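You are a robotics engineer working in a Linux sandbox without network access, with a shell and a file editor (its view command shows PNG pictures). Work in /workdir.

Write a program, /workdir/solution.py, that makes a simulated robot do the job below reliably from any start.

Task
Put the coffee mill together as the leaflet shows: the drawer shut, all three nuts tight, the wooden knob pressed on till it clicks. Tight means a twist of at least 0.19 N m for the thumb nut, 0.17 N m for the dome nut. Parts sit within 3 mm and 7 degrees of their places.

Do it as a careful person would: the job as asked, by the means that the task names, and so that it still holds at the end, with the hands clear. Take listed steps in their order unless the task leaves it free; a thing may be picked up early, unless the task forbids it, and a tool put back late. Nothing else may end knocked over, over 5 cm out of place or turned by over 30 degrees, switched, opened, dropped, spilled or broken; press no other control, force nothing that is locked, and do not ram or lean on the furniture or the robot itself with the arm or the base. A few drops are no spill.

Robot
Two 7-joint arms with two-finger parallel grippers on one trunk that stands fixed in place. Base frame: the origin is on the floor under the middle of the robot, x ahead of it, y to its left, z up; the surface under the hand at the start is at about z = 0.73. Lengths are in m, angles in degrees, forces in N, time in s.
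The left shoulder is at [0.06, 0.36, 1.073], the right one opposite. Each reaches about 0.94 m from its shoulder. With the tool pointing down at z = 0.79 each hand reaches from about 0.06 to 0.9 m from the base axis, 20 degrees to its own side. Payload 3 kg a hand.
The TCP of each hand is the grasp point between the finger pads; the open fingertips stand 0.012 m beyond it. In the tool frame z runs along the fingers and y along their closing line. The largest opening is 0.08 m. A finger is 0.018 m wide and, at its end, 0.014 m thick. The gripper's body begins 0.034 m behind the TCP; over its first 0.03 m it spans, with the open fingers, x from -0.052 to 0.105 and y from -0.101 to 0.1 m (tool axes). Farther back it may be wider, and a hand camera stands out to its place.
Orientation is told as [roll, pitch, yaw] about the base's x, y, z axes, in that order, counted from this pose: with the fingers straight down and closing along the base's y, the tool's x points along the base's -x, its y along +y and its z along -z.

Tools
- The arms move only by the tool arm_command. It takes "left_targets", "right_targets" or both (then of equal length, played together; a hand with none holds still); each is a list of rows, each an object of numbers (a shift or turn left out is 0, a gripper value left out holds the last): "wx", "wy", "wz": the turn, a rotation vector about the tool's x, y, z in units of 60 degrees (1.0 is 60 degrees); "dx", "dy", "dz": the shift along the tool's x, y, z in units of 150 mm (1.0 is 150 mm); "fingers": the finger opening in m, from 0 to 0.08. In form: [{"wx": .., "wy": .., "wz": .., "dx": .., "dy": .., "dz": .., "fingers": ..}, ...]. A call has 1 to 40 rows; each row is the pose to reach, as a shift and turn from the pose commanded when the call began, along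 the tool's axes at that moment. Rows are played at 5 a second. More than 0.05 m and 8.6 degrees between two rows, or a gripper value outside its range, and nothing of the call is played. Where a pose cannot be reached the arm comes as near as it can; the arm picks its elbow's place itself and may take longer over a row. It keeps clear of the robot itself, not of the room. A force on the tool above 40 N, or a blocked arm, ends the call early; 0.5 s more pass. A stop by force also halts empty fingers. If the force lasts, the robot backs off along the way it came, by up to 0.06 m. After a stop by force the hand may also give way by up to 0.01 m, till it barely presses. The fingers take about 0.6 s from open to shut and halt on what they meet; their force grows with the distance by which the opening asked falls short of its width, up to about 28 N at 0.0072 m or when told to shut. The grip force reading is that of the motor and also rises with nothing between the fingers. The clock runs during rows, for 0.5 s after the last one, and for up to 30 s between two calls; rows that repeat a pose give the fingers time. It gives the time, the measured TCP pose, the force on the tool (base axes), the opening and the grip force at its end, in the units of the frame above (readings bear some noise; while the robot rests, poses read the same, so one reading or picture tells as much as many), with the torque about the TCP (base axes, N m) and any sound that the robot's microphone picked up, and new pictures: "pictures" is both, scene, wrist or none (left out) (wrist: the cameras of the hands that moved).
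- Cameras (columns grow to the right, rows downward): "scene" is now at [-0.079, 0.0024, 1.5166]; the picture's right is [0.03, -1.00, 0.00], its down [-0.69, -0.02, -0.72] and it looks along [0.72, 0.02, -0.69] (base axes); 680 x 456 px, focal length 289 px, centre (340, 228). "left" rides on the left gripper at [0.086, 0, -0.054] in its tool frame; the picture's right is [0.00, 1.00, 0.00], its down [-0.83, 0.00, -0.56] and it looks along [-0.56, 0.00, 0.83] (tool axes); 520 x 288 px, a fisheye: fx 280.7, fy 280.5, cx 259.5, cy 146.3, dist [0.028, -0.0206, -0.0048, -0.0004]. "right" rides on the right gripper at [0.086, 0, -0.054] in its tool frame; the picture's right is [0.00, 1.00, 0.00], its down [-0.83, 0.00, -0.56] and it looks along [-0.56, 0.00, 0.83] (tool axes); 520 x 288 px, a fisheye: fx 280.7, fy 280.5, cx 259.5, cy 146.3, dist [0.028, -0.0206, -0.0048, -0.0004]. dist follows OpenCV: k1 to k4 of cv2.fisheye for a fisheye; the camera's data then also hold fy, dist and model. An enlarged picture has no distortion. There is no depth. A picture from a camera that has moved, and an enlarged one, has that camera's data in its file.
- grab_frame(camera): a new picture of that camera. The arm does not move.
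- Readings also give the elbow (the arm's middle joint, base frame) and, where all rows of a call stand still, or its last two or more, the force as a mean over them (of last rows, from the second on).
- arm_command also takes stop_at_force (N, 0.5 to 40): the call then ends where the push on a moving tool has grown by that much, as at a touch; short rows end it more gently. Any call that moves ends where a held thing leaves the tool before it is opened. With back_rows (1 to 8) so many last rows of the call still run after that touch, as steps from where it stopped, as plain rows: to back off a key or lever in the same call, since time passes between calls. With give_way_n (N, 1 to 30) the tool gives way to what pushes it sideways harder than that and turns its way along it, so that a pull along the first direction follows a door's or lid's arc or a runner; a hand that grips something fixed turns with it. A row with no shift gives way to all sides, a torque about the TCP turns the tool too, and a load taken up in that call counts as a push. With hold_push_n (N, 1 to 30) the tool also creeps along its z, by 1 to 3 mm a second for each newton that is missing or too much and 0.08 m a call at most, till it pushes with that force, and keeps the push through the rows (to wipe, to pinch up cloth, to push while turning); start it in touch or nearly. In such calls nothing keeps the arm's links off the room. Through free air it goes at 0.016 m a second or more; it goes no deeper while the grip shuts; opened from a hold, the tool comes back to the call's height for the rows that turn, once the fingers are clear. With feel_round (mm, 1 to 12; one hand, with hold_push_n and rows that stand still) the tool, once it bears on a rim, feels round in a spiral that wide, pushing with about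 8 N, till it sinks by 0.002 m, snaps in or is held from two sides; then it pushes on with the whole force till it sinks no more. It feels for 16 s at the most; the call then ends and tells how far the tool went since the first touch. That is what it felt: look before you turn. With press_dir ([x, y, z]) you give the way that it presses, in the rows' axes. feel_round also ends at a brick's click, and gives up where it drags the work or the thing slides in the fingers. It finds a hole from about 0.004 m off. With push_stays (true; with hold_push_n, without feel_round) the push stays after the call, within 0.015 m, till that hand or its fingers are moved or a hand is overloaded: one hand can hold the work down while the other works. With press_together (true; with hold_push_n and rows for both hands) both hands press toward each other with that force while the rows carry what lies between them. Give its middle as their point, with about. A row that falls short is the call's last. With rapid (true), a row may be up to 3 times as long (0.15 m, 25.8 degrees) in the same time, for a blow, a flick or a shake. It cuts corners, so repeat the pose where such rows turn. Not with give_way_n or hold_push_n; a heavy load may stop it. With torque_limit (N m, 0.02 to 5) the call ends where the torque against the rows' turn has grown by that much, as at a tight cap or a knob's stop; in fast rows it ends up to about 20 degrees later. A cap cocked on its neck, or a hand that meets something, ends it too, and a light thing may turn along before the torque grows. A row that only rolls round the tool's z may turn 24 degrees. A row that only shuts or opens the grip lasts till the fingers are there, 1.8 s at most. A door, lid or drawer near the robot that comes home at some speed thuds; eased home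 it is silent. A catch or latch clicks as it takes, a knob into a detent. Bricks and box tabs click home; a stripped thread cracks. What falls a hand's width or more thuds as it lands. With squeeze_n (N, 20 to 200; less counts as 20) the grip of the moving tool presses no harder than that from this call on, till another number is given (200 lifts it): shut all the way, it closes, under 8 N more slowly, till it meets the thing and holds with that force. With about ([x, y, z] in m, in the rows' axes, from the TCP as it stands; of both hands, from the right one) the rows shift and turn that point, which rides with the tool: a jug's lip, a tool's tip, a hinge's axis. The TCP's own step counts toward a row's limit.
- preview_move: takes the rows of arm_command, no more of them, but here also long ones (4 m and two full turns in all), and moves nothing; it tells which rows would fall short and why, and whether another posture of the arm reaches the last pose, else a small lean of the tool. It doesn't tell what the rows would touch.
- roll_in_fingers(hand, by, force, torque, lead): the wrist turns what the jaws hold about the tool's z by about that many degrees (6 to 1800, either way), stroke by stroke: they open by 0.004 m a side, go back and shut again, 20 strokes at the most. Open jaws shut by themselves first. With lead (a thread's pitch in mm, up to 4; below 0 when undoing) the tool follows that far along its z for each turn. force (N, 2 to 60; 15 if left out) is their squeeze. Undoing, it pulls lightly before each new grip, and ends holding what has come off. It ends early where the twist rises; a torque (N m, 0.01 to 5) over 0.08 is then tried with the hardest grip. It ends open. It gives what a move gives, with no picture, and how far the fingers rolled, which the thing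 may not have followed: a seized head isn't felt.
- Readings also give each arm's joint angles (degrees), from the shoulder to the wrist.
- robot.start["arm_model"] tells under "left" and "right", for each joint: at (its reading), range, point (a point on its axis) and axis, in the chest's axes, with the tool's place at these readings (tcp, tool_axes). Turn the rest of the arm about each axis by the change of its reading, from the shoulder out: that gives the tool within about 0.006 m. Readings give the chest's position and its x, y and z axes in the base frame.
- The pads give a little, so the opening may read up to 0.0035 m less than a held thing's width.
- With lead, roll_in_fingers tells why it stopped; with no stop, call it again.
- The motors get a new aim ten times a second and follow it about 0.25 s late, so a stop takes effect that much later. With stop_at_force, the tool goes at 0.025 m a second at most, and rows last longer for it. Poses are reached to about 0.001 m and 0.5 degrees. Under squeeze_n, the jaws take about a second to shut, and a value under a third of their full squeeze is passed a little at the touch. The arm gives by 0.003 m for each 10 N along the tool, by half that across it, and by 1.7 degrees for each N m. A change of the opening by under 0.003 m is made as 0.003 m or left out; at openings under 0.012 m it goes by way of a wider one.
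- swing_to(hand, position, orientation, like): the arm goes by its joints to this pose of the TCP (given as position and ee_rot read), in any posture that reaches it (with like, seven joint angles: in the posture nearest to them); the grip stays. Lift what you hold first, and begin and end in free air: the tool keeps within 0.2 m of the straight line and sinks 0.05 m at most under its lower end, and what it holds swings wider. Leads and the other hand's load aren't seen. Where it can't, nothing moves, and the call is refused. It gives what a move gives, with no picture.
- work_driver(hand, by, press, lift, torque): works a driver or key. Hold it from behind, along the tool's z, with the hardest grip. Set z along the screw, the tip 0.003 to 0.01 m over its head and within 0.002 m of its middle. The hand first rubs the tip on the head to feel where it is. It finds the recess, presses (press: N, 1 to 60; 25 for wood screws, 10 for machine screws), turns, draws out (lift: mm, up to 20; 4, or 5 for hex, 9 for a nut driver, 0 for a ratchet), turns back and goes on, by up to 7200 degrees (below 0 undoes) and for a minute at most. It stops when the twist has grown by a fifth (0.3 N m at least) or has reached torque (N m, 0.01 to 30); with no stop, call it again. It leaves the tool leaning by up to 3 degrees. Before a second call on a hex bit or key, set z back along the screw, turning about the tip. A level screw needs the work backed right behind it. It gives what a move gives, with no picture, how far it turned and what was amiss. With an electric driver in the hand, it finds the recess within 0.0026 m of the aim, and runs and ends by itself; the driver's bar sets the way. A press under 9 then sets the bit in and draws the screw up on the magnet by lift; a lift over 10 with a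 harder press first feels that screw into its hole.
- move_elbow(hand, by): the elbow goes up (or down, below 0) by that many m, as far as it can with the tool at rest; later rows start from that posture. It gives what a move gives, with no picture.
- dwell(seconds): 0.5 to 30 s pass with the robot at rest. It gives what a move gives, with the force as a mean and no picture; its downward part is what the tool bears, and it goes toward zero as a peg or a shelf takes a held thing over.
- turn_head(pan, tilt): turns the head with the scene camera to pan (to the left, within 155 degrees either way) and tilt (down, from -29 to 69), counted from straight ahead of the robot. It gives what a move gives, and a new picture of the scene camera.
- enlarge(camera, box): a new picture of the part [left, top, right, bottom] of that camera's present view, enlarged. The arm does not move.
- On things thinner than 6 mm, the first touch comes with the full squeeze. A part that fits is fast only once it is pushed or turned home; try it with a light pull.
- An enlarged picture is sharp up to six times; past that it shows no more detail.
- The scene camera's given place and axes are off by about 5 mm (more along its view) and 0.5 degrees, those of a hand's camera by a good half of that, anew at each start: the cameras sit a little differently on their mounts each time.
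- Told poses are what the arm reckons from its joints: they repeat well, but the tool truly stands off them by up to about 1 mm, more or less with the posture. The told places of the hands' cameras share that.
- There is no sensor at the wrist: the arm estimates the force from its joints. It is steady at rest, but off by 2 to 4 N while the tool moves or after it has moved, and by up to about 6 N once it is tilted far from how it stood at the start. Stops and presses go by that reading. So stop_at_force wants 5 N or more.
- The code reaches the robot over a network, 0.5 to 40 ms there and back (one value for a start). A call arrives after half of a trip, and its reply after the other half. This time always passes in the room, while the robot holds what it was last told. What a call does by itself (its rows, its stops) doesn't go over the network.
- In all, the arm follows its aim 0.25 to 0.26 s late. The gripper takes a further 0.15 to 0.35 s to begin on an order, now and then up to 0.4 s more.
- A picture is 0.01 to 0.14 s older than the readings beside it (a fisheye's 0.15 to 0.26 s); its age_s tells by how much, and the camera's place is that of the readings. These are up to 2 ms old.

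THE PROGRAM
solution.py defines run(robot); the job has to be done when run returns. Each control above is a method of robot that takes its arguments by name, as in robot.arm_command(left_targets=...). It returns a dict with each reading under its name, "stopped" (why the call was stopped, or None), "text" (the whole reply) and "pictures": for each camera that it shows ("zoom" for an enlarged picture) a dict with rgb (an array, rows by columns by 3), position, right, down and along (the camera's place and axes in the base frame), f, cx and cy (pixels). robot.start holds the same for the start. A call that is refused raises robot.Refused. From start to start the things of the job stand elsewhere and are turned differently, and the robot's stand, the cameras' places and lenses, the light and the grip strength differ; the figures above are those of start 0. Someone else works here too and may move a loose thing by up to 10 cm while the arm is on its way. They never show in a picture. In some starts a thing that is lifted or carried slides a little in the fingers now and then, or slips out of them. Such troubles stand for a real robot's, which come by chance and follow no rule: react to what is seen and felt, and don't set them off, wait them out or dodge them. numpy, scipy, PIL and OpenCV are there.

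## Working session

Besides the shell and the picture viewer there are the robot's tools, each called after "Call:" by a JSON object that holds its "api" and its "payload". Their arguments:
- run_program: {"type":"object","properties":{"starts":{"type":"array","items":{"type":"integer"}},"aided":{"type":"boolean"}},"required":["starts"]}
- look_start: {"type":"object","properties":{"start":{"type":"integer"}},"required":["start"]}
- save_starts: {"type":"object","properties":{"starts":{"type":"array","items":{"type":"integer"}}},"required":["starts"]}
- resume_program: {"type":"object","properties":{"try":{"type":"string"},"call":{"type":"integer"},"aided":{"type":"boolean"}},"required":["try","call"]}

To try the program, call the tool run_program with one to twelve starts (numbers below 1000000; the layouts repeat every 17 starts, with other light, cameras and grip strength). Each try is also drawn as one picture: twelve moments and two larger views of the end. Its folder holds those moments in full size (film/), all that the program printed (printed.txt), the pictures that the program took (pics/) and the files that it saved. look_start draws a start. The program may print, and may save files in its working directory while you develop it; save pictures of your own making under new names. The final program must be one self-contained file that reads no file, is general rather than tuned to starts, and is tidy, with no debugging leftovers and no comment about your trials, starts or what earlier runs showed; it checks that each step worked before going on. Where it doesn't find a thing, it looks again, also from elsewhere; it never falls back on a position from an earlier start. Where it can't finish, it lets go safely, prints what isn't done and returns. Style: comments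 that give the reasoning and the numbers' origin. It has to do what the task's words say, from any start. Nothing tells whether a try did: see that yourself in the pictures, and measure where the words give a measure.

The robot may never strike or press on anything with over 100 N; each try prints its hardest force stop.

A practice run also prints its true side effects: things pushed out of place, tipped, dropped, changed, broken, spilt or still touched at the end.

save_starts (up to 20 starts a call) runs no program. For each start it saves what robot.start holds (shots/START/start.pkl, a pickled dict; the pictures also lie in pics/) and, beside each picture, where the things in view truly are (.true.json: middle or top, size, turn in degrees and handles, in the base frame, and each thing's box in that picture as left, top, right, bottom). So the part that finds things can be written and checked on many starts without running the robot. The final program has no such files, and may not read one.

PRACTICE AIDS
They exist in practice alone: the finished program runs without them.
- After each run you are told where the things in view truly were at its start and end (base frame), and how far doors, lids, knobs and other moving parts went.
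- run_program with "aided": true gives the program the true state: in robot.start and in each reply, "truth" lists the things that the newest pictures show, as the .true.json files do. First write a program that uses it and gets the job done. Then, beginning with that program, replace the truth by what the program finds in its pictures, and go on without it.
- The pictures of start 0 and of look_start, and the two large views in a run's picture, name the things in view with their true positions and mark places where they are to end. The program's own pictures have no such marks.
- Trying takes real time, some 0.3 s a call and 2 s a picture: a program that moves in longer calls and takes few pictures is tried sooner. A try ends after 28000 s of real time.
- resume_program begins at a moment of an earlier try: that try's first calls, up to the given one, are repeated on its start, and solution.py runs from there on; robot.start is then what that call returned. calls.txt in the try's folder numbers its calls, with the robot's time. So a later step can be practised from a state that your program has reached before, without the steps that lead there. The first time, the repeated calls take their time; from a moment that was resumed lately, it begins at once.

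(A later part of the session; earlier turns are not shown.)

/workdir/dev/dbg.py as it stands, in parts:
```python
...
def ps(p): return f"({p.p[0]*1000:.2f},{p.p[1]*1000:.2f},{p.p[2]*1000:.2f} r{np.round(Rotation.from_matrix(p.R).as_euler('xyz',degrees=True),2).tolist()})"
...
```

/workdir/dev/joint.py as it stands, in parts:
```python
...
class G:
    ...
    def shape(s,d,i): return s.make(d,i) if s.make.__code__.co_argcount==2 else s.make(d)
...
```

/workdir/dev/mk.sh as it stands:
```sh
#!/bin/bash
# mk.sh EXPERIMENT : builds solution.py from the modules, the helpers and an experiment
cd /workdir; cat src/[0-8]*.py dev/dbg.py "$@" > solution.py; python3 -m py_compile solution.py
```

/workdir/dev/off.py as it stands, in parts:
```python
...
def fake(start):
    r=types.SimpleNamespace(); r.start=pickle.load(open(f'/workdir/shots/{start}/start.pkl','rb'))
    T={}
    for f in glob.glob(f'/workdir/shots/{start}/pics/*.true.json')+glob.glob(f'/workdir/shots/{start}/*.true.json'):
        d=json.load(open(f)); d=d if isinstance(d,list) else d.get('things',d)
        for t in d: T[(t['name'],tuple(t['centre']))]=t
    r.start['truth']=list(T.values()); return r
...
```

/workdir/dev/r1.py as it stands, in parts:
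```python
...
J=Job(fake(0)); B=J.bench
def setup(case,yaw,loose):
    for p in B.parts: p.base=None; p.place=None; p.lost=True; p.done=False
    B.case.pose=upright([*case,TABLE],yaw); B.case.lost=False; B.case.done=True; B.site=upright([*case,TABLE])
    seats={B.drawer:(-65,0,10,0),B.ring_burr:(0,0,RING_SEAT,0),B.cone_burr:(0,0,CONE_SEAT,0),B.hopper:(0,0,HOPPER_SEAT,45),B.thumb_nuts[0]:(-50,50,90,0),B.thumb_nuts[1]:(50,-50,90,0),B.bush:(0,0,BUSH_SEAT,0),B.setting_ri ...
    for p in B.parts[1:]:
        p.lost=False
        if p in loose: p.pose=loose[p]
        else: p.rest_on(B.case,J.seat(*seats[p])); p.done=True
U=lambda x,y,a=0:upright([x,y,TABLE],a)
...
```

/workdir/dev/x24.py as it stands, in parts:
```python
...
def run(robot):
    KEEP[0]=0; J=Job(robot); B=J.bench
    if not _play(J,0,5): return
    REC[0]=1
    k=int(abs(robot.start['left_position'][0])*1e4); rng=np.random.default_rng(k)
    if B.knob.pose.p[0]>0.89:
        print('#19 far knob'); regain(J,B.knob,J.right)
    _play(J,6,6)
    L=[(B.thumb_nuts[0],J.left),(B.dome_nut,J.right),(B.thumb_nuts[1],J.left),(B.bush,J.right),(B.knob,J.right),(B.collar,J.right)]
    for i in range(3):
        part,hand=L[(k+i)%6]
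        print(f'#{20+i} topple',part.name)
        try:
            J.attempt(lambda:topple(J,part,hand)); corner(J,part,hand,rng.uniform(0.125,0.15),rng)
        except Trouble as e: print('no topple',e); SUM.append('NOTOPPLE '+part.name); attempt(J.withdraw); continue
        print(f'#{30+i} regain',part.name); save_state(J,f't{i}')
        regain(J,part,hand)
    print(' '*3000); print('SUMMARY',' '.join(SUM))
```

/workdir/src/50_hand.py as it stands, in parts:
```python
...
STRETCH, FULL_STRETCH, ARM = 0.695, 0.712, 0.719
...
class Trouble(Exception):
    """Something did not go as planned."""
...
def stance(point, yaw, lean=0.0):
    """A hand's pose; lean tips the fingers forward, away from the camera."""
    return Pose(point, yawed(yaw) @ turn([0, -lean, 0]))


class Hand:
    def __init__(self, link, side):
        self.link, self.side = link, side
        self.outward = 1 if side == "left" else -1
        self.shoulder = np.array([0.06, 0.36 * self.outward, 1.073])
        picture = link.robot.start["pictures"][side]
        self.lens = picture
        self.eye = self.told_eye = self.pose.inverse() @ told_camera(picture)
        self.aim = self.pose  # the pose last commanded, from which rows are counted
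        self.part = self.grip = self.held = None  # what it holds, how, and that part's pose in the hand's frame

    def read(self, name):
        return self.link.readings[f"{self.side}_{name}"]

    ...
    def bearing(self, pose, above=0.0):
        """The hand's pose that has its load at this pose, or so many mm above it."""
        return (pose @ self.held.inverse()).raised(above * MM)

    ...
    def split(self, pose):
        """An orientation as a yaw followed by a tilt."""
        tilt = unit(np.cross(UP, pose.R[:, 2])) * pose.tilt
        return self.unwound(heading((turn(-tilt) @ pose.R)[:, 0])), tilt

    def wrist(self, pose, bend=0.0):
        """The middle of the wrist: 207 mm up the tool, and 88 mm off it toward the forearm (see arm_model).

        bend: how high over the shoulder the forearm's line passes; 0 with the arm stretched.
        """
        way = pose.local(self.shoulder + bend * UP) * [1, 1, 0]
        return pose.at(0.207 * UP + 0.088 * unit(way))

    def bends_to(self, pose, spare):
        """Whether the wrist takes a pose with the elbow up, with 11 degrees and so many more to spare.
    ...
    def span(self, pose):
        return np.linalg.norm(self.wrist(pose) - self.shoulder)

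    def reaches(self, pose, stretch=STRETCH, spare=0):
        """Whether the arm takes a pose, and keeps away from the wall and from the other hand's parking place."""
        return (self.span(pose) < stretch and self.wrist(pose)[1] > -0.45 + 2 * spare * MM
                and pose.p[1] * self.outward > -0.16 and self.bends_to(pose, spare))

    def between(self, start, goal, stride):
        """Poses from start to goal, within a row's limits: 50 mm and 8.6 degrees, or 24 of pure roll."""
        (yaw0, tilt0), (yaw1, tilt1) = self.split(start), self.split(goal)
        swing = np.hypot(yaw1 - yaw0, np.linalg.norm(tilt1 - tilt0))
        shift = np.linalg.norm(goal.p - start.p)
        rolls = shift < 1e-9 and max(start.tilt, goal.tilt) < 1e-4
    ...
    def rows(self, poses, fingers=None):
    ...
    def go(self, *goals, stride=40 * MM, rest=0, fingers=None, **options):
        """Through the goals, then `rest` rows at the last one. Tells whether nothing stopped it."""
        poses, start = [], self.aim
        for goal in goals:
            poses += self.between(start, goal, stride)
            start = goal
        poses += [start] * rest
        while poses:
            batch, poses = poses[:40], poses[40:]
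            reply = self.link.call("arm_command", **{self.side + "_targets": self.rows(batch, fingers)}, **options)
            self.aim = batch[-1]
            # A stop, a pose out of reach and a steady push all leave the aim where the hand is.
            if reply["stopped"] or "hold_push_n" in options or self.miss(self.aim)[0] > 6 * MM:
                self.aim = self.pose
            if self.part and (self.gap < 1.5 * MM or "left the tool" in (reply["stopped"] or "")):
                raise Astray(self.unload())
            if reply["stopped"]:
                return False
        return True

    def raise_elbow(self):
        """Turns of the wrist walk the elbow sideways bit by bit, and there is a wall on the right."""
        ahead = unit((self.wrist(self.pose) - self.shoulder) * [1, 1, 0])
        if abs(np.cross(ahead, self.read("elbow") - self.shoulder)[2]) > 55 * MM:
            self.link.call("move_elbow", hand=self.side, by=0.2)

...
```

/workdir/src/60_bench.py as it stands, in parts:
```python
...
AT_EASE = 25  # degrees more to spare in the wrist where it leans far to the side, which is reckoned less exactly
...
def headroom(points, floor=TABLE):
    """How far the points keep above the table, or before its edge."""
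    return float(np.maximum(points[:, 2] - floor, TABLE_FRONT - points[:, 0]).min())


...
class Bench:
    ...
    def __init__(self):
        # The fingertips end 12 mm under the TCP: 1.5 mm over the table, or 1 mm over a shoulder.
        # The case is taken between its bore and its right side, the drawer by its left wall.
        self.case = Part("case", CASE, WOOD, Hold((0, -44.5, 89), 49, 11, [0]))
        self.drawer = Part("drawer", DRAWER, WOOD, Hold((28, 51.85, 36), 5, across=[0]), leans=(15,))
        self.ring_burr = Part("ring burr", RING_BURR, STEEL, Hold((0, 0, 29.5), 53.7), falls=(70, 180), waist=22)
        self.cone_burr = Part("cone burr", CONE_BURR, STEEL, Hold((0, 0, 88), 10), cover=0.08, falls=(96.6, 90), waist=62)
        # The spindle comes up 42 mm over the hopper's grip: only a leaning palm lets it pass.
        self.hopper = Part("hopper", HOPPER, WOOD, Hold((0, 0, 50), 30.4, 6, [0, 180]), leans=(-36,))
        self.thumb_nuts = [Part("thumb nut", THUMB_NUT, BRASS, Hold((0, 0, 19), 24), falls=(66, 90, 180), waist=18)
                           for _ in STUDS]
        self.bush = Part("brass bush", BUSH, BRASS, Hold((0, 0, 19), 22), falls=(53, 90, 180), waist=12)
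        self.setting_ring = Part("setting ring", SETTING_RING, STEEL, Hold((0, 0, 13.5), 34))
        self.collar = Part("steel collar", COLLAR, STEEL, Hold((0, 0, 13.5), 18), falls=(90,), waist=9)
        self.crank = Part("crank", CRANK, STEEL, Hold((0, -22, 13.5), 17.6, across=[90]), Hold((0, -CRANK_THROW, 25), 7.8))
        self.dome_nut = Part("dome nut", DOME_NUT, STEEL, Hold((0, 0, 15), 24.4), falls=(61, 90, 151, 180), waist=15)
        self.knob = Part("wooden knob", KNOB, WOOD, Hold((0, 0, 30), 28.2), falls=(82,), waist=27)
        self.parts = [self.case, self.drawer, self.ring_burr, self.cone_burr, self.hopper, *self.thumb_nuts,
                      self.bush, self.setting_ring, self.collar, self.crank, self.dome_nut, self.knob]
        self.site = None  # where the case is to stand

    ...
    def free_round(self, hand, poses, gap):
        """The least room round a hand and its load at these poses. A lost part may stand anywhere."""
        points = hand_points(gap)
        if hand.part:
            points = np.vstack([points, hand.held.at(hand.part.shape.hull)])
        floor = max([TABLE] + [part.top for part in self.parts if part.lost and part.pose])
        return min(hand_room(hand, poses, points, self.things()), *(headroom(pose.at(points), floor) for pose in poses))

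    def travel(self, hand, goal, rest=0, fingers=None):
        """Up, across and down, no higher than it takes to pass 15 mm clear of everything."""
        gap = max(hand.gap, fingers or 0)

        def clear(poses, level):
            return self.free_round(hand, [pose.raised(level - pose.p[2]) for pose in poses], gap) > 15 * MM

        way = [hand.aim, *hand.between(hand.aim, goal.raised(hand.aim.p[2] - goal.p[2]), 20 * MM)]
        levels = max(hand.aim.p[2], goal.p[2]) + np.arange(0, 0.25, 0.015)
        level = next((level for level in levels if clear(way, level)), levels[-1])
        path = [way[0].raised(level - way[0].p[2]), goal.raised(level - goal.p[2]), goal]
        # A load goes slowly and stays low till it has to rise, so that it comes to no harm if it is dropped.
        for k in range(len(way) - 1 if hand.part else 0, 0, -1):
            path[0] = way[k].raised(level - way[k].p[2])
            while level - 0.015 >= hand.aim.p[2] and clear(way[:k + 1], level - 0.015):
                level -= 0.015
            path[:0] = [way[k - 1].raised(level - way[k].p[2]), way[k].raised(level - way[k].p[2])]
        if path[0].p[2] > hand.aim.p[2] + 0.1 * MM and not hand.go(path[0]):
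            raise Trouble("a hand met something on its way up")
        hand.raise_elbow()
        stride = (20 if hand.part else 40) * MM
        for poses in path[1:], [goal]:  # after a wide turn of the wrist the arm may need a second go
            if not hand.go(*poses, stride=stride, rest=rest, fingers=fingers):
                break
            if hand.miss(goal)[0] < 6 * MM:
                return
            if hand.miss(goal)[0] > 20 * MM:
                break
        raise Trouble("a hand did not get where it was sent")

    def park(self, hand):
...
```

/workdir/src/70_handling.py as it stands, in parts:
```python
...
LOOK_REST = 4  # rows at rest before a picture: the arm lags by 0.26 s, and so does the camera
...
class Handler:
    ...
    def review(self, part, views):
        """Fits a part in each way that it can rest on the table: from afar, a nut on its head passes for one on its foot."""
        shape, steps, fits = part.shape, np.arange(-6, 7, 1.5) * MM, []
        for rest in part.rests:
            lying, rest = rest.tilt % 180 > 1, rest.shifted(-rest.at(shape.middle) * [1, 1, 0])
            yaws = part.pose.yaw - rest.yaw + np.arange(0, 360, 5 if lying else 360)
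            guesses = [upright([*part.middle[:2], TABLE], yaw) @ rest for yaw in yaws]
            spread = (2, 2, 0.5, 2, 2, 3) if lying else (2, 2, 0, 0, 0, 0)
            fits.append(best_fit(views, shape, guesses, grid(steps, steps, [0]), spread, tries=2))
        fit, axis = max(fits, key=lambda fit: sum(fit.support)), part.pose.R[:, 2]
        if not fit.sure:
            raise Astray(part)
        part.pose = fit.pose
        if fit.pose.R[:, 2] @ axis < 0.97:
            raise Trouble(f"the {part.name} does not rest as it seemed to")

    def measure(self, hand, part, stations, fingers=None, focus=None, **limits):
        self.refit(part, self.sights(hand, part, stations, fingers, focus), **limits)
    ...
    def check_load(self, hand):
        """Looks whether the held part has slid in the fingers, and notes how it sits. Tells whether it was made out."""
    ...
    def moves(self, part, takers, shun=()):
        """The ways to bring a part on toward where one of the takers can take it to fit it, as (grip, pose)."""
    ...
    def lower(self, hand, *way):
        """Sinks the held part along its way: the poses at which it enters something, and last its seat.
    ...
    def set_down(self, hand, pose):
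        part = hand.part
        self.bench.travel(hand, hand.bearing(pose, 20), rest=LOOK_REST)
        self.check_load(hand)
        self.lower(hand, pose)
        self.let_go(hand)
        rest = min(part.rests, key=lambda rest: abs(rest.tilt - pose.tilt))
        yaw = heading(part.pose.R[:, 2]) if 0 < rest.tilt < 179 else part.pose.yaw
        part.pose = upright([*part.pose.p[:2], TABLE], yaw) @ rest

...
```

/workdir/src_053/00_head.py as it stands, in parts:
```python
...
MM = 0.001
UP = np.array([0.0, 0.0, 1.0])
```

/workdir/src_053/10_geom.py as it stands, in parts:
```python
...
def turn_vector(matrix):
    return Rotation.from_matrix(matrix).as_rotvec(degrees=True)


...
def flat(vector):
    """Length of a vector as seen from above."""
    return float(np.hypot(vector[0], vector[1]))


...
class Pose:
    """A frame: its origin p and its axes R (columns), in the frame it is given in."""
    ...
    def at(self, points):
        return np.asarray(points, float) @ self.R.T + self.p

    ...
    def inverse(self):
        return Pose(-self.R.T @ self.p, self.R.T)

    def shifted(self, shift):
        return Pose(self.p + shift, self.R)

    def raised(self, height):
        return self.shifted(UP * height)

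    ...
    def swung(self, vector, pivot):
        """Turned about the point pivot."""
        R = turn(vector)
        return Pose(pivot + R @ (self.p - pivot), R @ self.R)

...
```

```bash
cd /workdir; sed -n '/^#21 /,/^#22 /p' runs/055_start11/printed.txt | grep -v "^ *$\|elbow" | cut -c1-150 | head -110
```

```text
#21 topple steel collar
  take steel collar right t681 (736.22,-337.56,743.50 r[0.0, 0.0, 31.9])
  fit[119] collar (735.92,-339.15,729.74 r[0.0, 0.0, 0.0]) d[-0.29, -0.59, -0.26] sup[0.99, 0.93]
  fit[120] collar (735.92,-339.15,729.74 r[0.0, 0.0, -0.0]) d[-0.29, -1.59, -0.26] sup[0.99, 0.93]
  fit[121] collar (737.05,-338.59,729.30 r[0.0, 0.0, 0.0]) d[1.13, 0.56, -0.44] sup[0.99]
  taken gap 0.0165 24.6
TOPPLED steel collar lean 35
   T steel collar [0.764, -0.315, 0.738] yaw 158.0 tilt 90 [0.727, 0.75]
  survey t711 ['steel collar 5 tilt 90']
  take steel collar right t711 (762.53,-317.15,743.50 r[0.0, 0.0, 66.07])
  fit[125] collar (764.82,-317.85,730.00 r[0.0, 0.0, 156.07]) d[0.79, -2.19, 0.0] sup[0.51, 0.36]
  fit[126] collar (768.38,-317.75,738.14 r[-179.94, 88.78, -22.38]) d[-0.22, -0.07, -0.76] sup[0.96, 0.97]
  fit[127] collar (759.26,-314.02,737.95 r[-0.69, 88.89, -22.87]) d[-0.2, -0.39, -0.95] sup[0.93, 0.98]
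  fit[128] collar (769.66,-315.09,735.90 r[-179.94, 88.78, -22.41]) d[1.28, 2.66, -2.23] sup[0.99]
  taken gap 0.0095 24.9
  load[129] steel collar seen d [0.93, -0.29, 0.72] [-0.49, -18.0, -1.16] [0.87, 0.86, 1.0, 0.87, 1.0] across 4.29 SLID  gap 0.0095
  lowered steel collar: -1.75 above, F [0.5, 1.6, -0.1]
CORNERED steel collar (664.99,-95.66,738.14 r[-179.94, 88.78, 4.0])
   T steel collar [0.661, -0.102, 0.738] yaw 185.0 tilt 90 [0.727, 0.75]
#31 regain steel collar
== state t1 call 490 t 750.2 cpu 86
Trying again: the steel collar was not where it should be.
  RECOVER t750 call 490
   T steel collar [0.661, -0.102, 0.738] yaw 185.0 tilt 90 [0.727, 0.75]
  survey t778 ['steel collar 4 tilt 90']
  take steel collar right t778 (661.68,-102.10,743.50 r[0.0, 0.0, 92.99])
  fit[135] collar (661.36,-104.74,730.00 r[0.0, 0.0, 2.99]) d[-0.33, 0.36, 0.0] sup[0.57, 0.52]
  fit[136] collar (665.80,-101.48,738.92 r[179.29, 89.33, 4.22]) d[0.61, 0.8, 0.02] sup[0.85, 0.94]
  fit[137] collar (665.79,-101.47,738.94 r[177.0, 89.43, 2.02]) d[0.65, -0.06, 0.04] sup[0.86, 0.93]
Trying again: the steel collar does not rest as it seemed to.
  RECOVER t800 call 525
  take steel collar right t805 (660.81,-101.91,743.50 r[0.0, 0.0, 94.93])
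  fit[139] collar (662.16,-102.97,730.00 r[0.0, 0.0, 4.22]) d[1.35, 0.43, 0.0] sup[0.56, 0.42]
  fit[140] collar (656.00,-102.39,738.61 r[-2.01, 89.06, 3.25]) d[0.12, 0.32, -0.29] sup[0.85, 0.91]
  fit[141] collar (665.80,-101.49,738.85 r[177.4, 89.34, 2.58]) d[0.05, -0.38, -0.05] sup[0.83, 0.88]
Trying again: the steel collar does not rest as it seemed to.
  RECOVER t817 call 536
  take steel collar right t822 (660.98,-101.93,743.50 r[0.0, 0.0, 95.26])
  fit[143] collar (662.72,-103.18,730.00 r[0.0, 0.0, 3.25]) d[1.74, 0.25, 0.0] sup[0.56, 0.45]
  fit[144] collar (655.59,-102.30,739.15 r[-172.15, 89.47, -166.6]) d[1.1, -0.09, 0.25] sup[0.84, 0.9]
  fit[145] collar (665.59,-101.37,739.22 r[178.31, 88.66, 3.33]) d[1.12, 0.28, 0.32] sup[0.87, 0.92]
Trying again: the steel collar does not rest as it seemed to.
  RECOVER t833 call 546
  take steel collar right t838 (660.61,-101.80,743.50 r[0.0, 0.0, 95.02])
  fit[147] collar (662.83,-103.22,730.00 r[0.0, 0.0, 3.33]) d[0.72, 0.08, 0.0] sup[0.53, 0.46]
  fit[148] collar (665.71,-101.26,739.07 r[-179.66, 88.92, 5.25]) d[0.11, 0.25, 0.17] sup[0.87, 0.92]
  fit[149] collar (665.71,-101.26,739.07 r[178.8, 88.91, 3.8]) d[0.15, -0.18, 0.17] sup[0.88, 0.93]
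  fit[150] collar (665.86,-98.79,736.67 r[178.8, 88.91, 3.19]) d[0.15, 2.46, -2.4] sup[0.96]
  taken gap 0.0095 25.2
  load[151] steel collar seen d [0.67, -0.45, -0.8] [2.25, -23.9, 0.82] [0.99, 0.98, 0.96, 0.99, 1.0] across 4.29   gap 0.0095
  lowered steel collar: -0.32 above, F [-0.9, 0.4, 2.6]
  take steel collar right t870 (672.56,-237.16,746.87 r[0.0, 50.0, 50.09])
  fit[152] collar (673.07,-239.82,730.00 r[0.0, 0.0, 50.09]) d[1.58, 0.4, 0.0] sup[0.5, 0.57]
  fit[153] collar (672.73,-235.50,738.16 r[179.87, 88.36, 49.7]) d[-0.47, 0.88, -0.74] sup[0.83, 0.7]
  fit[154] collar (673.45,-236.14,737.58 r[179.33, 88.45, 49.39]) d[-0.08, 0.54, -1.32] sup[0.86, 0.81]
Trying again: the steel collar does not rest as it seemed to.
  RECOVER t877 call 572
  take steel collar right t882 (667.67,-243.04,743.50 r[0.0, 0.0, 50.06])
  fit[156] collar (668.52,-243.23,730.00 r[0.0, 0.0, 49.39]) d[-0.22, -0.26, 0.0] sup[0.66, 0.67]
  fit[157] collar (666.63,-244.40,738.65 r[-177.59, 89.3, -127.48]) d[-0.35, -0.63, -0.25] sup[0.92, 0.95]
  fit[158] collar (672.98,-236.83,738.49 r[2.09, 89.29, -128.02]) d[-0.51, -0.66, -0.41] sup[0.87, 0.84]
Trying again: the steel collar does not rest as it seemed to.
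  RECOVER t892 call 582
  take steel collar right t897 (672.40,-237.50,746.87 r[-0.0, 50.0, 50.11])
  fit[160] collar (672.97,-239.74,730.00 r[0.0, 0.0, -127.48]) d[1.64, 0.82, 0.0] sup[0.47, 0.51]
  fit[161] collar (672.76,-235.42,738.02 r[179.79, 88.55, 49.64]) d[-0.45, 1.45, -0.88] sup[0.87, 0.73]
  fit[162] collar (666.43,-243.08,737.83 r[0.04, 88.22, 51.5]) d[-0.02, 1.17, -1.07] sup[0.84, 0.76]
  fit[163] collar (666.53,-242.92,737.44 r[0.04, 88.22, 50.66]) d[0.09, 0.16, -0.39] sup[0.81]
  taken gap 0.0162 25.1
  load[164] steel collar seen d [-4.53, -2.65, 2.68] [2.38, 0.87, -7.06] [0.92, 0.74, 0.91, 0.83, 0.83] across 4.58 SLID  gap 0.0162
  lowered steel collar: -1.62 above, F [0.2, -0.3, -1.7]
  take steel collar right t926 (670.75,-240.88,743.50 r[0.0, 0.0, 11.04])
  fit[165] collar (669.24,-240.96,730.00 r[0.0, 0.0, 94.93]) d[-0.01, 1.42, 0.0] sup[0.96, 0.67]
  fit[166] collar (678.28,-245.98,739.36 r[1.48, 81.5, 149.55]) d[-0.17, -0.38, 0.46] sup[0.7, 0.37]
  fit[167] collar (661.03,-242.85,737.50 r[0.62, 82.82, 9.81]) d[1.28, -0.48, -1.4] sup[0.49, 0.84]
  fit[168] collar (661.22,-243.00,737.50 r[0.62, 82.82, 9.81]) d[0.2, -0.15, 0.0] sup[0.49]
  fit[169] collar (661.04,-242.82,737.50 r[0.62, 82.82, 9.81]) d[0.02, 0.03, 0.0] sup[0.83]
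  fit[170] collar (670.49,-241.05,729.12 r[0.0, 0.0, 94.93]) d[1.25, -0.09, -0.88] sup[0.99]
  taken gap 0.0162 25.0
  load[171] steel collar seen d [1.75, -0.37, -1.11] [0.26, -0.21, -0.02] [1.0, 0.99, 0.98, 1.0, 0.98] across 0.60   gap 0.0162
  lowered steel collar: 0.10 above, F [0.1, 0.3, 3.3]
   T steel collar [0.669, -0.241, 0.735] yaw 35.0 tilt 180 [0.73, 0.74]
#22 topple thumb nut
```

```bash
cd /workdir; sed -n '/^#20 /,/^#21 /p' runs/055_start7/printed.txt | grep -v "^  fit\|^ *$\|elbow" | cut -c1-230 | head -40; echo ......; sed -n '/^#32 /,$p' runs/055_start0/printed.txt | grep -v "^  fit\|^ *$\|elbow\|0.596, 0.309" | cut -c1-200 | head -30; echo .....;  sed -n '/^#19 /,/^#6 /p' runs/055_start15/printed.txt | grep -v "^ *$\|elbow" | cut -c1-170 | head -30
```

```text
#20 topple wooden knob
  take wooden knob right t484 (878.70,-269.22,765.64 r[0.0, 20.0, 156.26])
  taken gap 0.0255 44.3
  load[81] wooden knob seen d [8.27, -0.04, 7.25] [0.05, -23.13, 0.11] [0.97, 0.97, 1.0, 0.89, 0.88] across 12.37   gap 0.0255
  lowered wooden knob: -0.10 above, F [-0.3, -0.9, 1.9]
  take wooden knob right t522 (769.80,-380.05,760.00 r[0.0, 0.0, 28.38])
  taken gap 0.0256 43.8
  KEY t541.0 call 355 hardest press of base, trunk or arm so far 69 N
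  STOP r t541 (771.10,-366.60,796.00 r[-1.8, -44.3, 30.5]) F[0.0, 3.1, 4.0] T[-0.56, 0.07, -0.05] gap 0.0256 44.0 stopped in row 8 (right hand): the arm was blocked; the commanded pose is now the measured one
  KEY t541.6 call 356 hardest press of base, trunk or arm so far 69 N
  STOP r t542 (769.70,-368.00,792.90 r[-1.5, -44.0, 30.3]) F[-2.4, 1.6, 1.6] T[-0.55, -0.09, 0.12] gap 0.0655 0.1 stopped in row 1 (right hand): the arm was blocked (forearm on something outside); the commanded pose is now the mea
  KEY t542.4 call 357 hardest press of base, trunk or arm so far 69 N
  STOP r t542 (769.60,-367.70,793.80 r[-1.7, -44.0, 30.5]) F[-2.7, 0.7, 0.6] T[-0.45, -0.31, 0.07] gap 0.0657 0.1 stopped in row 2 (right hand): the arm was blocked; the commanded pose is now the measured one
TOPPLED wooden knob lean 45
   T wooden knob [0.765, -0.344, 0.743] yaw 48.0 tilt 83 [0.723, 0.762]
  KEY t543.2 call 360 hardest press of base, trunk or arm so far 69 N
  STOP r t543 (769.60,-367.00,794.40 r[-1.7, -44.0, 30.5]) F[-2.4, 0.9, 0.5] T[-0.44, -0.27, -0.03] gap 0.0657 0.1 stopped in row 2 (right hand): the arm was blocked; the commanded pose is now the measured one
  MISS r t543 (769.60,-367.00,794.40 r[-1.7, -44.0, 30.5]) err [119.6, -47.0, -255.6] [12.71, -53.1, 27.67] F[-2.4, 0.9, 0.5] T[-0.44, -0.27, -0.03] gap 0.0657 0.1 stopped in row 2 (right hand): the arm was blocked; the commanded 
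   joints [-36.2, 57.7, 45.8, 100.8, 63.2, -7.4, -114.0] clock: 543.2 left_position: [0.4811, 0.3292, 1.0001] left_ee_rot: [-0.1, 0.0, -0.1] left_contact_force: [2.6, 1.4, -2.2] left_ft_torque: [-0.17, 0.28, 0.05] left_finger_gap:
no topple a hand met something on its way up
  KEY t544.9 call 361 hardest press of base, trunk or arm so far 69 N
  KEY t547.0 call 362 hardest press of base, trunk or arm so far 69 N
#21 topple steel collar
......
#32 regain thumb nut
== state t2 call 606 t 876.3 cpu 84
Trying again: the thumb nut was not where it should be.
  RECOVER t876 call 606
   T thumb nut [0.728, 0.31, 0.741] yaw -48.0 tilt 180 [0.73, 0.752]
  survey t892 ['case 13 tilt 0', 'thumb nut 2 tilt 180']
  take thumb nut left t892 (730.01,310.14,746.87 r[-0.0, 50.0, 60.0])
  taken gap 0.0236 27.9
  load[157] thumb nut seen d [-1.33, 0.22, 0.83] [0.04, -0.11, 0.19] [0.98, 0.98, 0.97, 0.97, 0.64] across 0.41   gap 0.0236
  lowered thumb nut: -1.78 above, F [-0.1, 0.5, -2.7]
  take thumb nut left t927 (731.79,312.78,746.87 r[0.0, 50.0, -74.87])
Trying again: the thumb nut does not rest as it seemed to.
  RECOVER t936 call 647
  take thumb nut left t943 (731.18,328.71,743.50 r[0.0, 0.0, 31.39])
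Trying again: the thumb nut does not rest as it seemed to.
  RECOVER t952 call 657
  take thumb nut left t958 (727.18,322.74,747.11 r[0.0, 42.0, -79.89])
  taken gap 0.0238 28.3
  load[182] thumb nut seen d [5.37, 0.3, 7.53] [0.11, 16.52, -0.29] [0.76, 0.65, 0.86, 0.69, 0.92] across 14.01 SLID  gap 0.0238
  STOP l t990 (728.80,325.50,749.80 r[1.1, -34.5, -80.0]) F[-0.1, 1.7, -3.4] T[-0.39, 0.02, -0.31] gap 0.0238 27.2 stopped in row 9 (left hand): the force on the tool changed by as much as was asked; 
  STOP l t991 (728.80,326.00,749.70 r[1.1, -36.6, -79.7]) F[-1.5, 0.3, -4.1] T[-0.36, -0.07, -0.14] gap 0.0238 28.2 stopped in row 3 (left hand): the force on the tool changed by as much as was asked;
  lowered thumb nut: 10.70 above, F [-1.5, 0.3, -4.1]
  take thumb nut left t994 (730.45,318.41,749.00 r[0.0, 0.0, -18.55])
  taken gap 0.0236 28.1
  load[192] thumb nut seen d [0.32, 0.26, 0.22] [0.49, -0.54, 0.01] [0.88, 0.88, 0.9, 0.88, 0.73] across 0.52   gap 0.0236
  lowered thumb nut: 0.01 above, F [-1.6, 0.4, -0.2]
   T thumb nut [0.731, 0.316, 0.741] yaw 37.0 tilt 0 [0.73, 0.752]
SUMMARY #0:0 #1:100 <slid case> #2:162 #3:218 #4:271 #5:314 [the wooden knob was not where it should be] OK wooden knob #6:444 [the wooden knob was not where it should be] <slid wooden knob> [the wood
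.....
#19 far knob
Trying again: the wooden knob was not where it should be.
  RECOVER t367 call 228
   T wooden knob [0.902, -0.199, 0.75] yaw 19.0 tilt 0 [0.73, 0.77]
  survey t381 []
  take wooden knob right t381 (900.25,-198.89,760.00 r[0.0, 35.0, 175.85])
  fit[67] knob (903.26,-200.32,730.00 r[0.0, 0.0, 0.0]) d[0.01, 1.57, 0.0] sup[0.64, 0.62, 0.96]
  fit[68] knob (903.24,-200.74,730.00 r[0.0, 0.0, 0.0]) d[-0.02, -0.42, 0.0] sup[0.96]
  fit[69] knob (903.16,-199.94,730.00 r[0.0, 0.0, 0.0]) d[-0.1, 0.38, 0.0] sup[0.94]
  fit[70] knob (903.28,-200.30,730.00 r[0.0, 0.0, 0.0]) d[0.01, 0.02, 0.0] sup[0.98]
  fit[71] knob (879.91,-209.85,742.75 r[-0.46, 62.93, 22.3]) d[3.75, 1.97, 2.51] sup[0.38, 0.43, 0.48]
  fit[72] knob (878.05,-204.60,742.47 r[0.74, 64.14, 10.77]) d[3.45, 0.76, 2.22] sup[0.35, 0.37, 0.46]
  fit[73] knob (903.87,-199.43,730.00 r[0.0, 0.0, 0.0]) d[0.64, 0.9, -0.0] sup[0.17]
Trying again: the wooden knob was not where it should be.
  RECOVER t398 call 253
   T wooden knob [0.906, -0.146, 0.75] yaw 19.0 tilt 0 [0.73, 0.77]
  survey t416 []
  take wooden knob right t416 (900.92,-146.06,764.91 r[0.0, 35.0, 179.21])
  fit[77] knob (906.75,-147.08,730.00 r[0.0, 0.0, 0.0]) d[0.89, 0.53, 0.0] sup[0.56, 0.82, 0.92]
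  fit[78] knob (906.64,-147.63,730.00 r[0.0, 0.0, 0.0]) d[-0.11, -0.55, 0.0] sup[1.0]
  fit[79] knob (906.95,-147.12,730.00 r[0.0, 0.0, 0.0]) d[0.2, -0.04, 0.0] sup[0.98]
  fit[80] knob (906.66,-146.95,730.00 r[0.0, 0.0, 0.0]) d[-0.09, 0.13, 0.0] sup[1.0]
  fit[81] knob (924.80,-163.88,742.34 r[0.02, 67.61, 138.86]) d[2.15, -0.45, 2.1] sup[0.31, 0.31, 0.36]
  fit[82] knob (881.28,-142.19,742.51 r[-0.82, 65.08, -12.15]) d[2.57, 0.46, 2.27] sup[0.42, 0.16, 0.43]
  fit[83] knob (906.83,-147.11,730.62 r[0.0, 0.0, -0.0]) d[0.08, 0.12, 0.62] sup[0.85]
  taken gap 0.0258 44.0
  load[84] wooden knob seen d [7.51, -0.31, 10.38] [0.02, -25.42, 0.02] [1.0, 0.97, 0.97, 0.97, 0.94] across 13.97   gap 0.0258
  lowered wooden knob: 0.11 above, F [1.1, -1.1, 2.3]
  take wooden knob right t453 (750.22,-159.78,760.00 r[0.0, 0.0, 31.18])
  fit[85] knob (748.76,-160.10,729.22 r[0.0, 0.0, -0.06]) d[0.55, -0.31, -0.78] sup[0.63, 0.78]
```

```bash
cd /workdir; grep -l "did not get where" runs/04[4-9]*/printed.txt runs/053*/printed.txt; python3 - <<'E'
def sub(p,*pairs):
    s=open(p).read()
    for a,b in pairs:
        assert s.count(a)==1,(p,a); s=s.replace(a,b)
    open(p,'w').write(s)
sub('src/50_hand.py',
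('''        self.part = self.grip = self.held = None  # what it holds, how, and that part's pose in the hand's frame
''','''        self.part = self.grip = self.held = None  # what it holds, how, and that part's pose in the hand's frame
        self.balked = []  # poses that it was sent to and did not get to
'''),
('''        """Whether the arm takes a pose, and keeps away from the wall and from the other hand's parking place."""
        return (self.span(pose) < stretch and self.wrist(pose)[1] > -0.45 + 2 * spare * MM
                and pose.p[1] * self.outward > -0.16 and self.bends_to(pose, spare))
''','''        """Whether the arm takes a pose, and keeps away from the wall and from the other hand's parking place.

        The reckoning is rough, so a pose is also given up where the arm has twice failed to get to one like it.
        """
        inmost = min(pose.at([[0, 0, 0], 0.207 * UP])[:, 1] * self.outward)
        failures = sum(flat(old.p - pose.p) < 0.07 and np.linalg.norm(turn_vector(old.R @ pose.R.T)) < 25 for old in self.balked)
        return (self.span(pose) < stretch and self.wrist(pose)[1] > -0.45 + 2 * spare * MM
                and inmost > -0.16 and failures < 2 and self.bends_to(pose, spare))
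'''))
sub('src/60_bench.py',
('''                break
        raise Trouble("a hand did not get where it was sent")''','''                break
        hand.balked.append(goal)
        raise Trouble("a hand did not get where it was sent")'''),
('''falls=(82,), waist=27''','''falls=(82, 103), waist=27'''))
sub('src/70_handling.py',
('''        part.pose = fit.pose
        if fit.pose.R[:, 2] @ axis < 0.97:
            raise''','''        part.pose = fit.pose
        if part is self.bench.collar and fit.pose.R[:, 2] @ axis < 0:  # its ends are alike
            part.pose = fit.pose.swung(180 * UP, part.middle)
        if part.pose.R[:, 2] @ axis < 0.97:
            raise'''),
('''        part = hand.part
        self.bench.travel(hand, hand.bearing(pose, 20), rest=LOOK_REST)
        self.check_load(hand)
        self.lower(hand, pose)
''','''        part, planned = hand.part, hand.bearing(pose)

        def at_ease(there):
            return (hand.reaches(there, FULL_STRETCH, AT_EASE * part.fallen - 5)
                    and self.bench.free_round(hand, [there.raised(10 * MM)], hand.grip.hold.opening) > 4 * MM)

        self.bench.travel(hand, hand.bearing(pose, 20), rest=LOOK_REST)
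        self.check_load(hand)
        if at_ease(planned) and not at_ease(hand.bearing(pose)):  # it has slid, and the hand cannot make up for that here
            pose, part.doubtful = planned @ hand.held, len(part.rests) > 1
            pose = pose.raised(-headroom(pose.at(part.shape.hull)))
        self.lower(hand, pose)
'''))
E
cat > dev/r5.py <<'E'
exec(open('/workdir/dev/r1.py').read().split("if __name__")[0])
for h,p in ((J.right,stance([.729,-.202,.76],78.5,39)),(J.right,stance([.771,-.367,.796],30.5,44)),(J.left,stance([.7288,.3255,.75],-80,35)),(J.right,stance([.6707,-.0834,.758],95.5,32)),(J.left,stance([.588,-.07,.747],-124.7,-50))):
    print(ps(p),max([s for s in range(-10,60) if h.reaches(p,FULL_STRETCH,s)],default=None))
c=B.cone_burr
setup((0.651,0.09),0,{c:U(.59,-.067,-124.7)@c.rests[1].shifted(-c.rests[1].at(c.shape.middle)*[1,1,0]),B.hopper:U(.808,.236),B.thumb_nuts[0]:U(.70,.36),B.thumb_nuts[1]:U(.694,.279),B.bush:U(.821,-.134),B.setting_ring:U(.635,-.183),B.collar:U(.7,-.311),B.crank:U(.88,-.07),B.dome_nut:U(.806,-.259),B.knob:U(.796,-.191)})
t=time.process_time()
for g,p in J.moves(c,[J.right]):
    print(g.hand.side,ps(c.pose@g.pose),p and ps(p),time.process_time()-t)
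    if p: break
E
python3 dev/r5.py
```

```text
runs/044_start1/printed.txt
runs/045_start0/printed.txt
runs/045_start10/printed.txt
runs/045_start11/printed.txt
runs/045_start15/printed.txt
runs/045_start5/printed.txt
runs/045_start6/printed.txt
runs/045_start8/printed.txt
runs/047_start18/printed.txt
(729.00,-202.00,760.00 r[0.0, -39.0, 78.5]) 39
(771.00,-367.00,796.00 r[-0.0, -44.0, 30.5]) 7
(728.80,325.50,750.00 r[-0.0, -35.0, -80.0]) 50
(670.70,-83.40,758.00 r[-0.0, -32.0, 95.5]) 45
(588.00,-70.00,747.00 r[0.0, 50.0, -124.7]) None
right (587.17,-71.08,743.50 r[0.0, 0.0, 55.3]) (579.88,-24.29,745.42 r[180.0, 83.4, 100.3]) 0.029738649000000006
```

```bash
cd /workdir; cat > dev/fk.py <<'E'
exec(open('/workdir/dev/r1.py').read().split("if __name__")[0])
M=fake(0).start['arm_model']
def fk(side,q):
    m=M[side]; js=m['joints'] if 'joints' in m else m
    T=Pose([0,0,1.073]); pts=[]
    for j,a in zip(js,q):
        p,ax=np.array(j['point']),np.array(j['axis']); pts.append(T.at(p)); T=T@Pose().swung(ax*(a-j['at']),p)
    return np.array(pts),T.at(m['tcp'])
if __name__=='__main__':
    print(M['right'].keys() if isinstance(M['right'],dict) else type(M['right']))
    print([j['range'] for j in M['right']['joints']])
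    for q in ([-36.3, 64.9, 49.0, 102.1, -11.0, 21.7, -79.1],[-36.2, 57.7, 45.8, 100.8, 63.2, -7.4, -114.0]):
        P,t=fk('right',q); print(np.round(P,3),np.round(t,3))
E
python3 dev/fk.py; grep -h "elbow right" runs/055_start*/printed.txt runs/048*/printed.txt | awk '{print $4}' | sort -n | uniq -c | head -8; grep -h "hardest press" runs/04[4-8]*/printed.txt runs/055*/printed.txt | cut -c1-100 | awk '{print $NF,$(NF-1)}' | sort | uniq -c; grep -l "blocked" runs/04[4-8]*/printed.txt runs/055*/printed.txt
```

```text
dict_keys(['at', 'range', 'point', 'axis', 'slides', 'tcp', 'tool_axes'])
      1 -0.49,
      2 -0.47,
      5 -0.44,
      3 -0.42,
      5 -0.41,
      7 -0.4,
      4 -0.39,
      8 -0.38,
    121 N 107
      9 N 49
    190 N 69
runs/044_start1/printed.txt
runs/045_start0/printed.txt
runs/045_start5/printed.txt
runs/045_start6/printed.txt
runs/045_start8/printed.txt
runs/055_start15/printed.txt
runs/055_start2/printed.txt
runs/055_start7/printed.txtTraceback (most recent call last):
  File "/workdir/dev/fk.py", line 11, in <module>
    print([j['range'] for j in M['right']['joints']])
                               ~~~~~~~~~~^^^^^^^^^^
KeyError: 'joints'
```

```bash
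cd /workdir; cat > dev/fk.py <<'E'
exec(open('/workdir/dev/r1.py').read().split("if __name__")[0])
M=fake(0).start['arm_model']
def fk(side,q):
    m=M[side]; T=Pose([0,0,1.073]); pts=[]
    for at,p,ax,a in zip(m['at'],m['point'],m['axis'],q):
        p,ax=np.array(p),np.array(ax); pts.append(T.at(p)); T=T@Pose().swung(ax*(a-at),p)
    return np.array(pts),T.at(m['tcp'])
if __name__=='__main__':
    print(M['right']['range'])
    for q in ([-36.3, 64.9, 49.0, 102.1, -11.0, 21.7, -79.1],[-36.2, 57.7, 45.8, 100.8, 63.2, -7.4, -114.0]):
        P,t=fk('right',q); print(np.round(P[3:],3),np.round(t,3))
E
python3 dev/fk.py; grep -m2 -B8 "hardest press" runs/055_start2/printed.txt | grep -v "^  fit" | cut -c1-220;  grep -l "hardest press" runs/04[4-8]*/printed.txt runs/055*/printed.txt; grep -m1 -B12 "N 107\|107 N" runs/04*/printed.txt runs/055*/printed.txt | grep -v " fit"| cut -c1-220 | head -20
```

```text
[[-164.0, 164.0], [-99.0, 99.0], [-164.0, 164.0], [6.0, 174.0], [-164.0, 164.0], [-33.0, 179.0], [-209.0, 119.0]]
[[ 0.346 -0.493  1.158]
 [ 0.61  -0.319  0.925]
 [ 0.61  -0.319  0.925]
 [ 0.713 -0.259  0.854]] [ 0.727 -0.198  0.776]
[[ 0.335 -0.488  1.193]
 [ 0.626 -0.352  0.967]
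 [ 0.626 -0.352  0.967]
 [ 0.709 -0.4    0.867]] [ 0.77  -0.368  0.795]
runs/045_start0/printed.txt
runs/045_start6/printed.txt
runs/055_start7/printed.txt
runs/045_start6/printed.txt-  elbow right [0.22, -0.41, 1.35] -> [0.22, -0.38, 1.36] 1.2s
runs/045_start6/printed.txt-Trying again: the cone burr was not where it should be.
runs/045_start6/printed.txt-  RECOVER t408 call 256
runs/045_start6/printed.txt-   T cone burr [0.627, -0.276, 0.739] yaw 34.0 tilt 96 [0.714, 0.764]
runs/045_start6/printed.txt-  survey t422 ['cone burr 57 tilt 97', 'brass bush 5 tilt 0']
runs/045_start6/printed.txt-  take cone burr right t422 (615.60,-285.76,747.07 r[0.0, 35.0, 31.42])
runs/045_start6/printed.txt-  taken gap 0.009 35.0
runs/045_start6/printed.txt:  KEY t457.8 call 291 hardest press of base, trunk or arm so far 107 N
```

```bash
cd /workdir; grep -B4 -A3 "did not get where" runs/047_start18/printed.txt | grep -v "^  fit" | cut -c1-230 | head -24; grep -m1 -B6 "blocked" runs/055_start2/printed.txt | grep -v "^  fit" | cut -c1-230; python3 - <<'E'
def sub(p,*pairs):
    s=open(p).read()
    for a,b in pairs:
        assert s.count(a)==1,(p,a); s=s.replace(a,b)
    open(p,'w').write(s)
sub('/workdir/src/50_hand.py',
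('''            batch, poses = poses[:40], poses[40:]
''','''            # A call takes 40 rows. Tipping swings the elbow aside, so a call also ends after 25 degrees of that.
            tips = [k for k, pose in enumerate(poses[:40]) if (self.aim.inverse() @ pose).tilt > 25] + [39]
            batch, poses = poses[:tips[0] + 1], poses[tips[0] + 1:]
'''),
('''            if reply["stopped"]:
                return False
        return True
''','''            if reply["stopped"]:
                return False
            if tips[1:]:
                self.raise_elbow()
        return True
'''))
sub('/workdir/src/70_handling.py',
('''            pose = pose.raised(-headroom(pose.at(part.shape.hull)))
        self.lower(hand, pose)
''','''            pose = pose.raised(-headroom(pose.at(part.shape.hull)))
        hand.raise_elbow()
        self.lower(hand, pose)
'''))
E
sed -n 99,112p dev/dbg.py
```

```text
  STOP r t1082 (677.50,57.40,831.00 r[-2.0, 0.3, 159.9]) F[-0.6, -2.8, 4.3] T[0.11, 0.09, 0.01] gap 0.0308 0.1 stopped in row 13 (right hand): the force on the tool passed its limit at 64 N (the readings are from after the stop); 
  MISS r t1082 (677.50,57.40,831.00 r[-2.0, 0.3, 159.9]) err [1.18, 2.23, 56.64] [1.77, -0.98, 0.52] F[-0.6, -2.8, 4.3] T[0.11, 0.09, 0.01] gap 0.0308 0.1 stopped in row 13 (right hand): the force on the tool passed its limit at 6
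   joints [17.9, 53.7, 22.0, 76.3, -21.2, 52.1, -115.6] clock: 1081.9 left_position: [0.4797, 0.3306, 0.9991] left_ee_rot: [0.0, 0.1, -0.2] left_contact_force: [-1.1, -1.1, -0.5] left_ft_torque: [0.17, -0.02, 0.12] left_finger_gap
Trying again: a hand did not get where it was sent.
  RECOVER t1082 call 581
  STOP r t1099 (678.70,57.80,831.40 r[-1.4, 0.2, 159.6]) F[0.3, -0.3, 3.7] T[-0.11, 0.37, -0.09] gap 0.0306 0.0 stopped in row 9 (right hand): the force on the tool passed its limit at 52 N (the readings are from after the stop); 
  MISS r t1099 (678.70,57.80,831.40 r[-1.4, 0.2, 159.6]) err [2.3, 2.37, 57.32] [1.24, -0.68, 0.24] F[0.3, -0.3, 3.7] T[-0.11, 0.37, -0.09] gap 0.0306 0.0 stopped in row 9 (right hand): the force on the tool passed its limit at 52
   joints [17.4, 54.5, 23.1, 75.1, -22.6, 53.6, -114.8] clock: 1099.1 left_position: [0.4797, 0.3302, 0.9997] left_ee_rot: [0.0, 0.1, -0.2] left_contact_force: [1.4, -0.2, -2.2] left_ft_torque: [0.06, 0.06, 0.09] left_finger_gap: 
Trying again: a hand did not get where it was sent.
  RECOVER t1099 call 593
  STOP r t1116 (680.70,58.60,831.40 r[-1.3, 0.5, 159.4]) F[-0.9, -2.9, 3.6] T[0.27, 0.19, -0.07] gap 0.0308 0.1 stopped in row 9 (right hand): the force on the tool passed its limit at 53 N (the readings are from after the stop); 
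  MISS r t1116 (680.70,58.60,831.40 r[-1.3, 0.5, 159.4]) err [2.76, 1.89, 57.36] [1.04, -0.93, 0.09] F[-0.9, -2.9, 3.6] T[0.27, 0.19, -0.07] gap 0.0308 0.1 stopped in row 9 (right hand): the force on the tool passed its limit at 5
   joints [17.0, 55.1, 23.9, 74.4, -23.7, 54.0, -114.1] clock: 1116.3 left_position: [0.4799, 0.3302, 0.9995] left_ee_rot: [0.0, 0.1, -0.2] left_contact_force: [1.0, -2.4, -1.7] left_ft_torque: [0.34, 0.09, 0.18] left_finger_gap: 
Trying again: a hand did not get where it was sent.
  RECOVER t1116 call 605
  STOP r t1133 (677.90,57.20,831.60 r[0.2, 0.2, 159.4]) F[-1.2, -0.5, 2.5] T[0.06, 0.1, -0.1] gap 0.0308 0.0 stopped in row 8 (right hand): the force on the tool passed its limit at 40 N (the readings are from after the stop); the
  MISS r t1133 (677.90,57.20,831.60 r[0.2, 0.2, 159.4]) err [-1.18, -0.3, 57.73] [-0.26, -0.12, -0.18] F[-1.2, -0.5, 2.5] T[0.06, 0.1, -0.1] gap 0.0308 0.0 stopped in row 8 (right hand): the force on the tool passed its limit at 4
   joints [17.1, 55.4, 24.3, 73.5, -24.4, 56.2, -113.8] clock: 1133.2 left_position: [0.4796, 0.33, 0.9997] left_ee_rot: [0.0, 0.1, -0.2] left_contact_force: [1.0, -0.2, -0.4] left_ft_torque: [0.2, 0.2, 0.12] left_finger_gap: 0.07
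Trying again: a hand did not get where it was sent.
  RECOVER t1133 call 617
  elbow right [0.33, -0.24, 1.21] -> [0.32, -0.23, 1.22] 1.5s
  STOP r t1151 (682.70,60.40,831.20 r[-1.7, 0.1, 160.2]) F[-1.1, -1.7, 3.2] T[0.0, 0.22, -0.14] gap 0.0306 0.0 stopped in row 10 (right hand): the force on the tool passed its limit at 49 N (the readings are from after the stop); 
  MISS r t1151 (682.70,60.40,831.20 r[-1.7, 0.1, 160.2]) err [3.54, 3.0, 57.06] [1.56, -0.68, 0.49] F[-1.1, -1.7, 3.2] T[0.0, 0.22, -0.14] gap 0.0306 0.0 stopped in row 10 (right hand): the force on the tool passed its limit at 49
   joints [22.3, 54.0, 16.2, 73.8, -15.2, 52.8, -119.1] clock: 1151.4 left_position: [0.4793, 0.3299, 0.9993] left_ee_rot: [0.0, 0.1, -0.2] left_contact_force: [1.5, -0.8, -1.8] left_ft_torque: [0.13, 0.24, 0.24] left_finger_gap: 
#21 topple wooden knob
  take wooden knob right t535 (803.61,-275.28,760.00 r[0.0, 0.0, 51.5])
  taken gap 0.026 25.5
  STOP r t556 (804.10,-259.50,787.20 r[-0.5, -42.6, 52.2]) F[1.3, -1.2, 1.4] T[-0.16, 0.3, 0.19] gap 0.026 26.1 stopped in row 8 (right hand): the arm was blocked (forearm on something outside); the commanded pose is now the measu
def raise_elbow(self):
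    e=self.read('elbow'); t=self.link.readings['clock']; _re(self)
    if self.link.readings['clock']!=t: print('  elbow',self.side,np.round(e,2).tolist(),'->',np.round(self.read('elbow'),2).tolist(),f"{self.link.readings['clock']-t:.1f}s")
Hand.raise_elbow=raise_elbow

TRUTH={}
def call(self,name,**k):
    CALLS[0]+=1; r=_call(self,name,**k)
    if name=='roll_in_fingers': print('  roll',r.get('fingers rolled'),r['stopped'])
    for nm in {t['name'] for t in r.get('truth',[])}: TRUTH[nm]=[t for t in r['truth'] if t['name']==nm]
    for key in r:
        if not key.startswith(('left','right','chest','head','clock','truth','text','pictures','stopped','fingers rolled','strokes','arm_model','stops so far')) and r[key]: print(f"  KEY t{r.get('clock')} call {CALLS[0]}",key,str(r[key])[:200])
    return r
Link.call=call
```

```bash
cd /workdir; sed -i "s/print(' '\*3000); print('SUMMARY',' '.join(SUM))/print(' '*1200); print('SUMMARY',' '.join(SUM))/" dev/x24.py; sed -i "s/L\[(k+i)%6\]/L[(k+i+3*(k%2))%6]/" dev/x24.py; dev/mk.sh dev/x24.py
```

```text
(no output)
```

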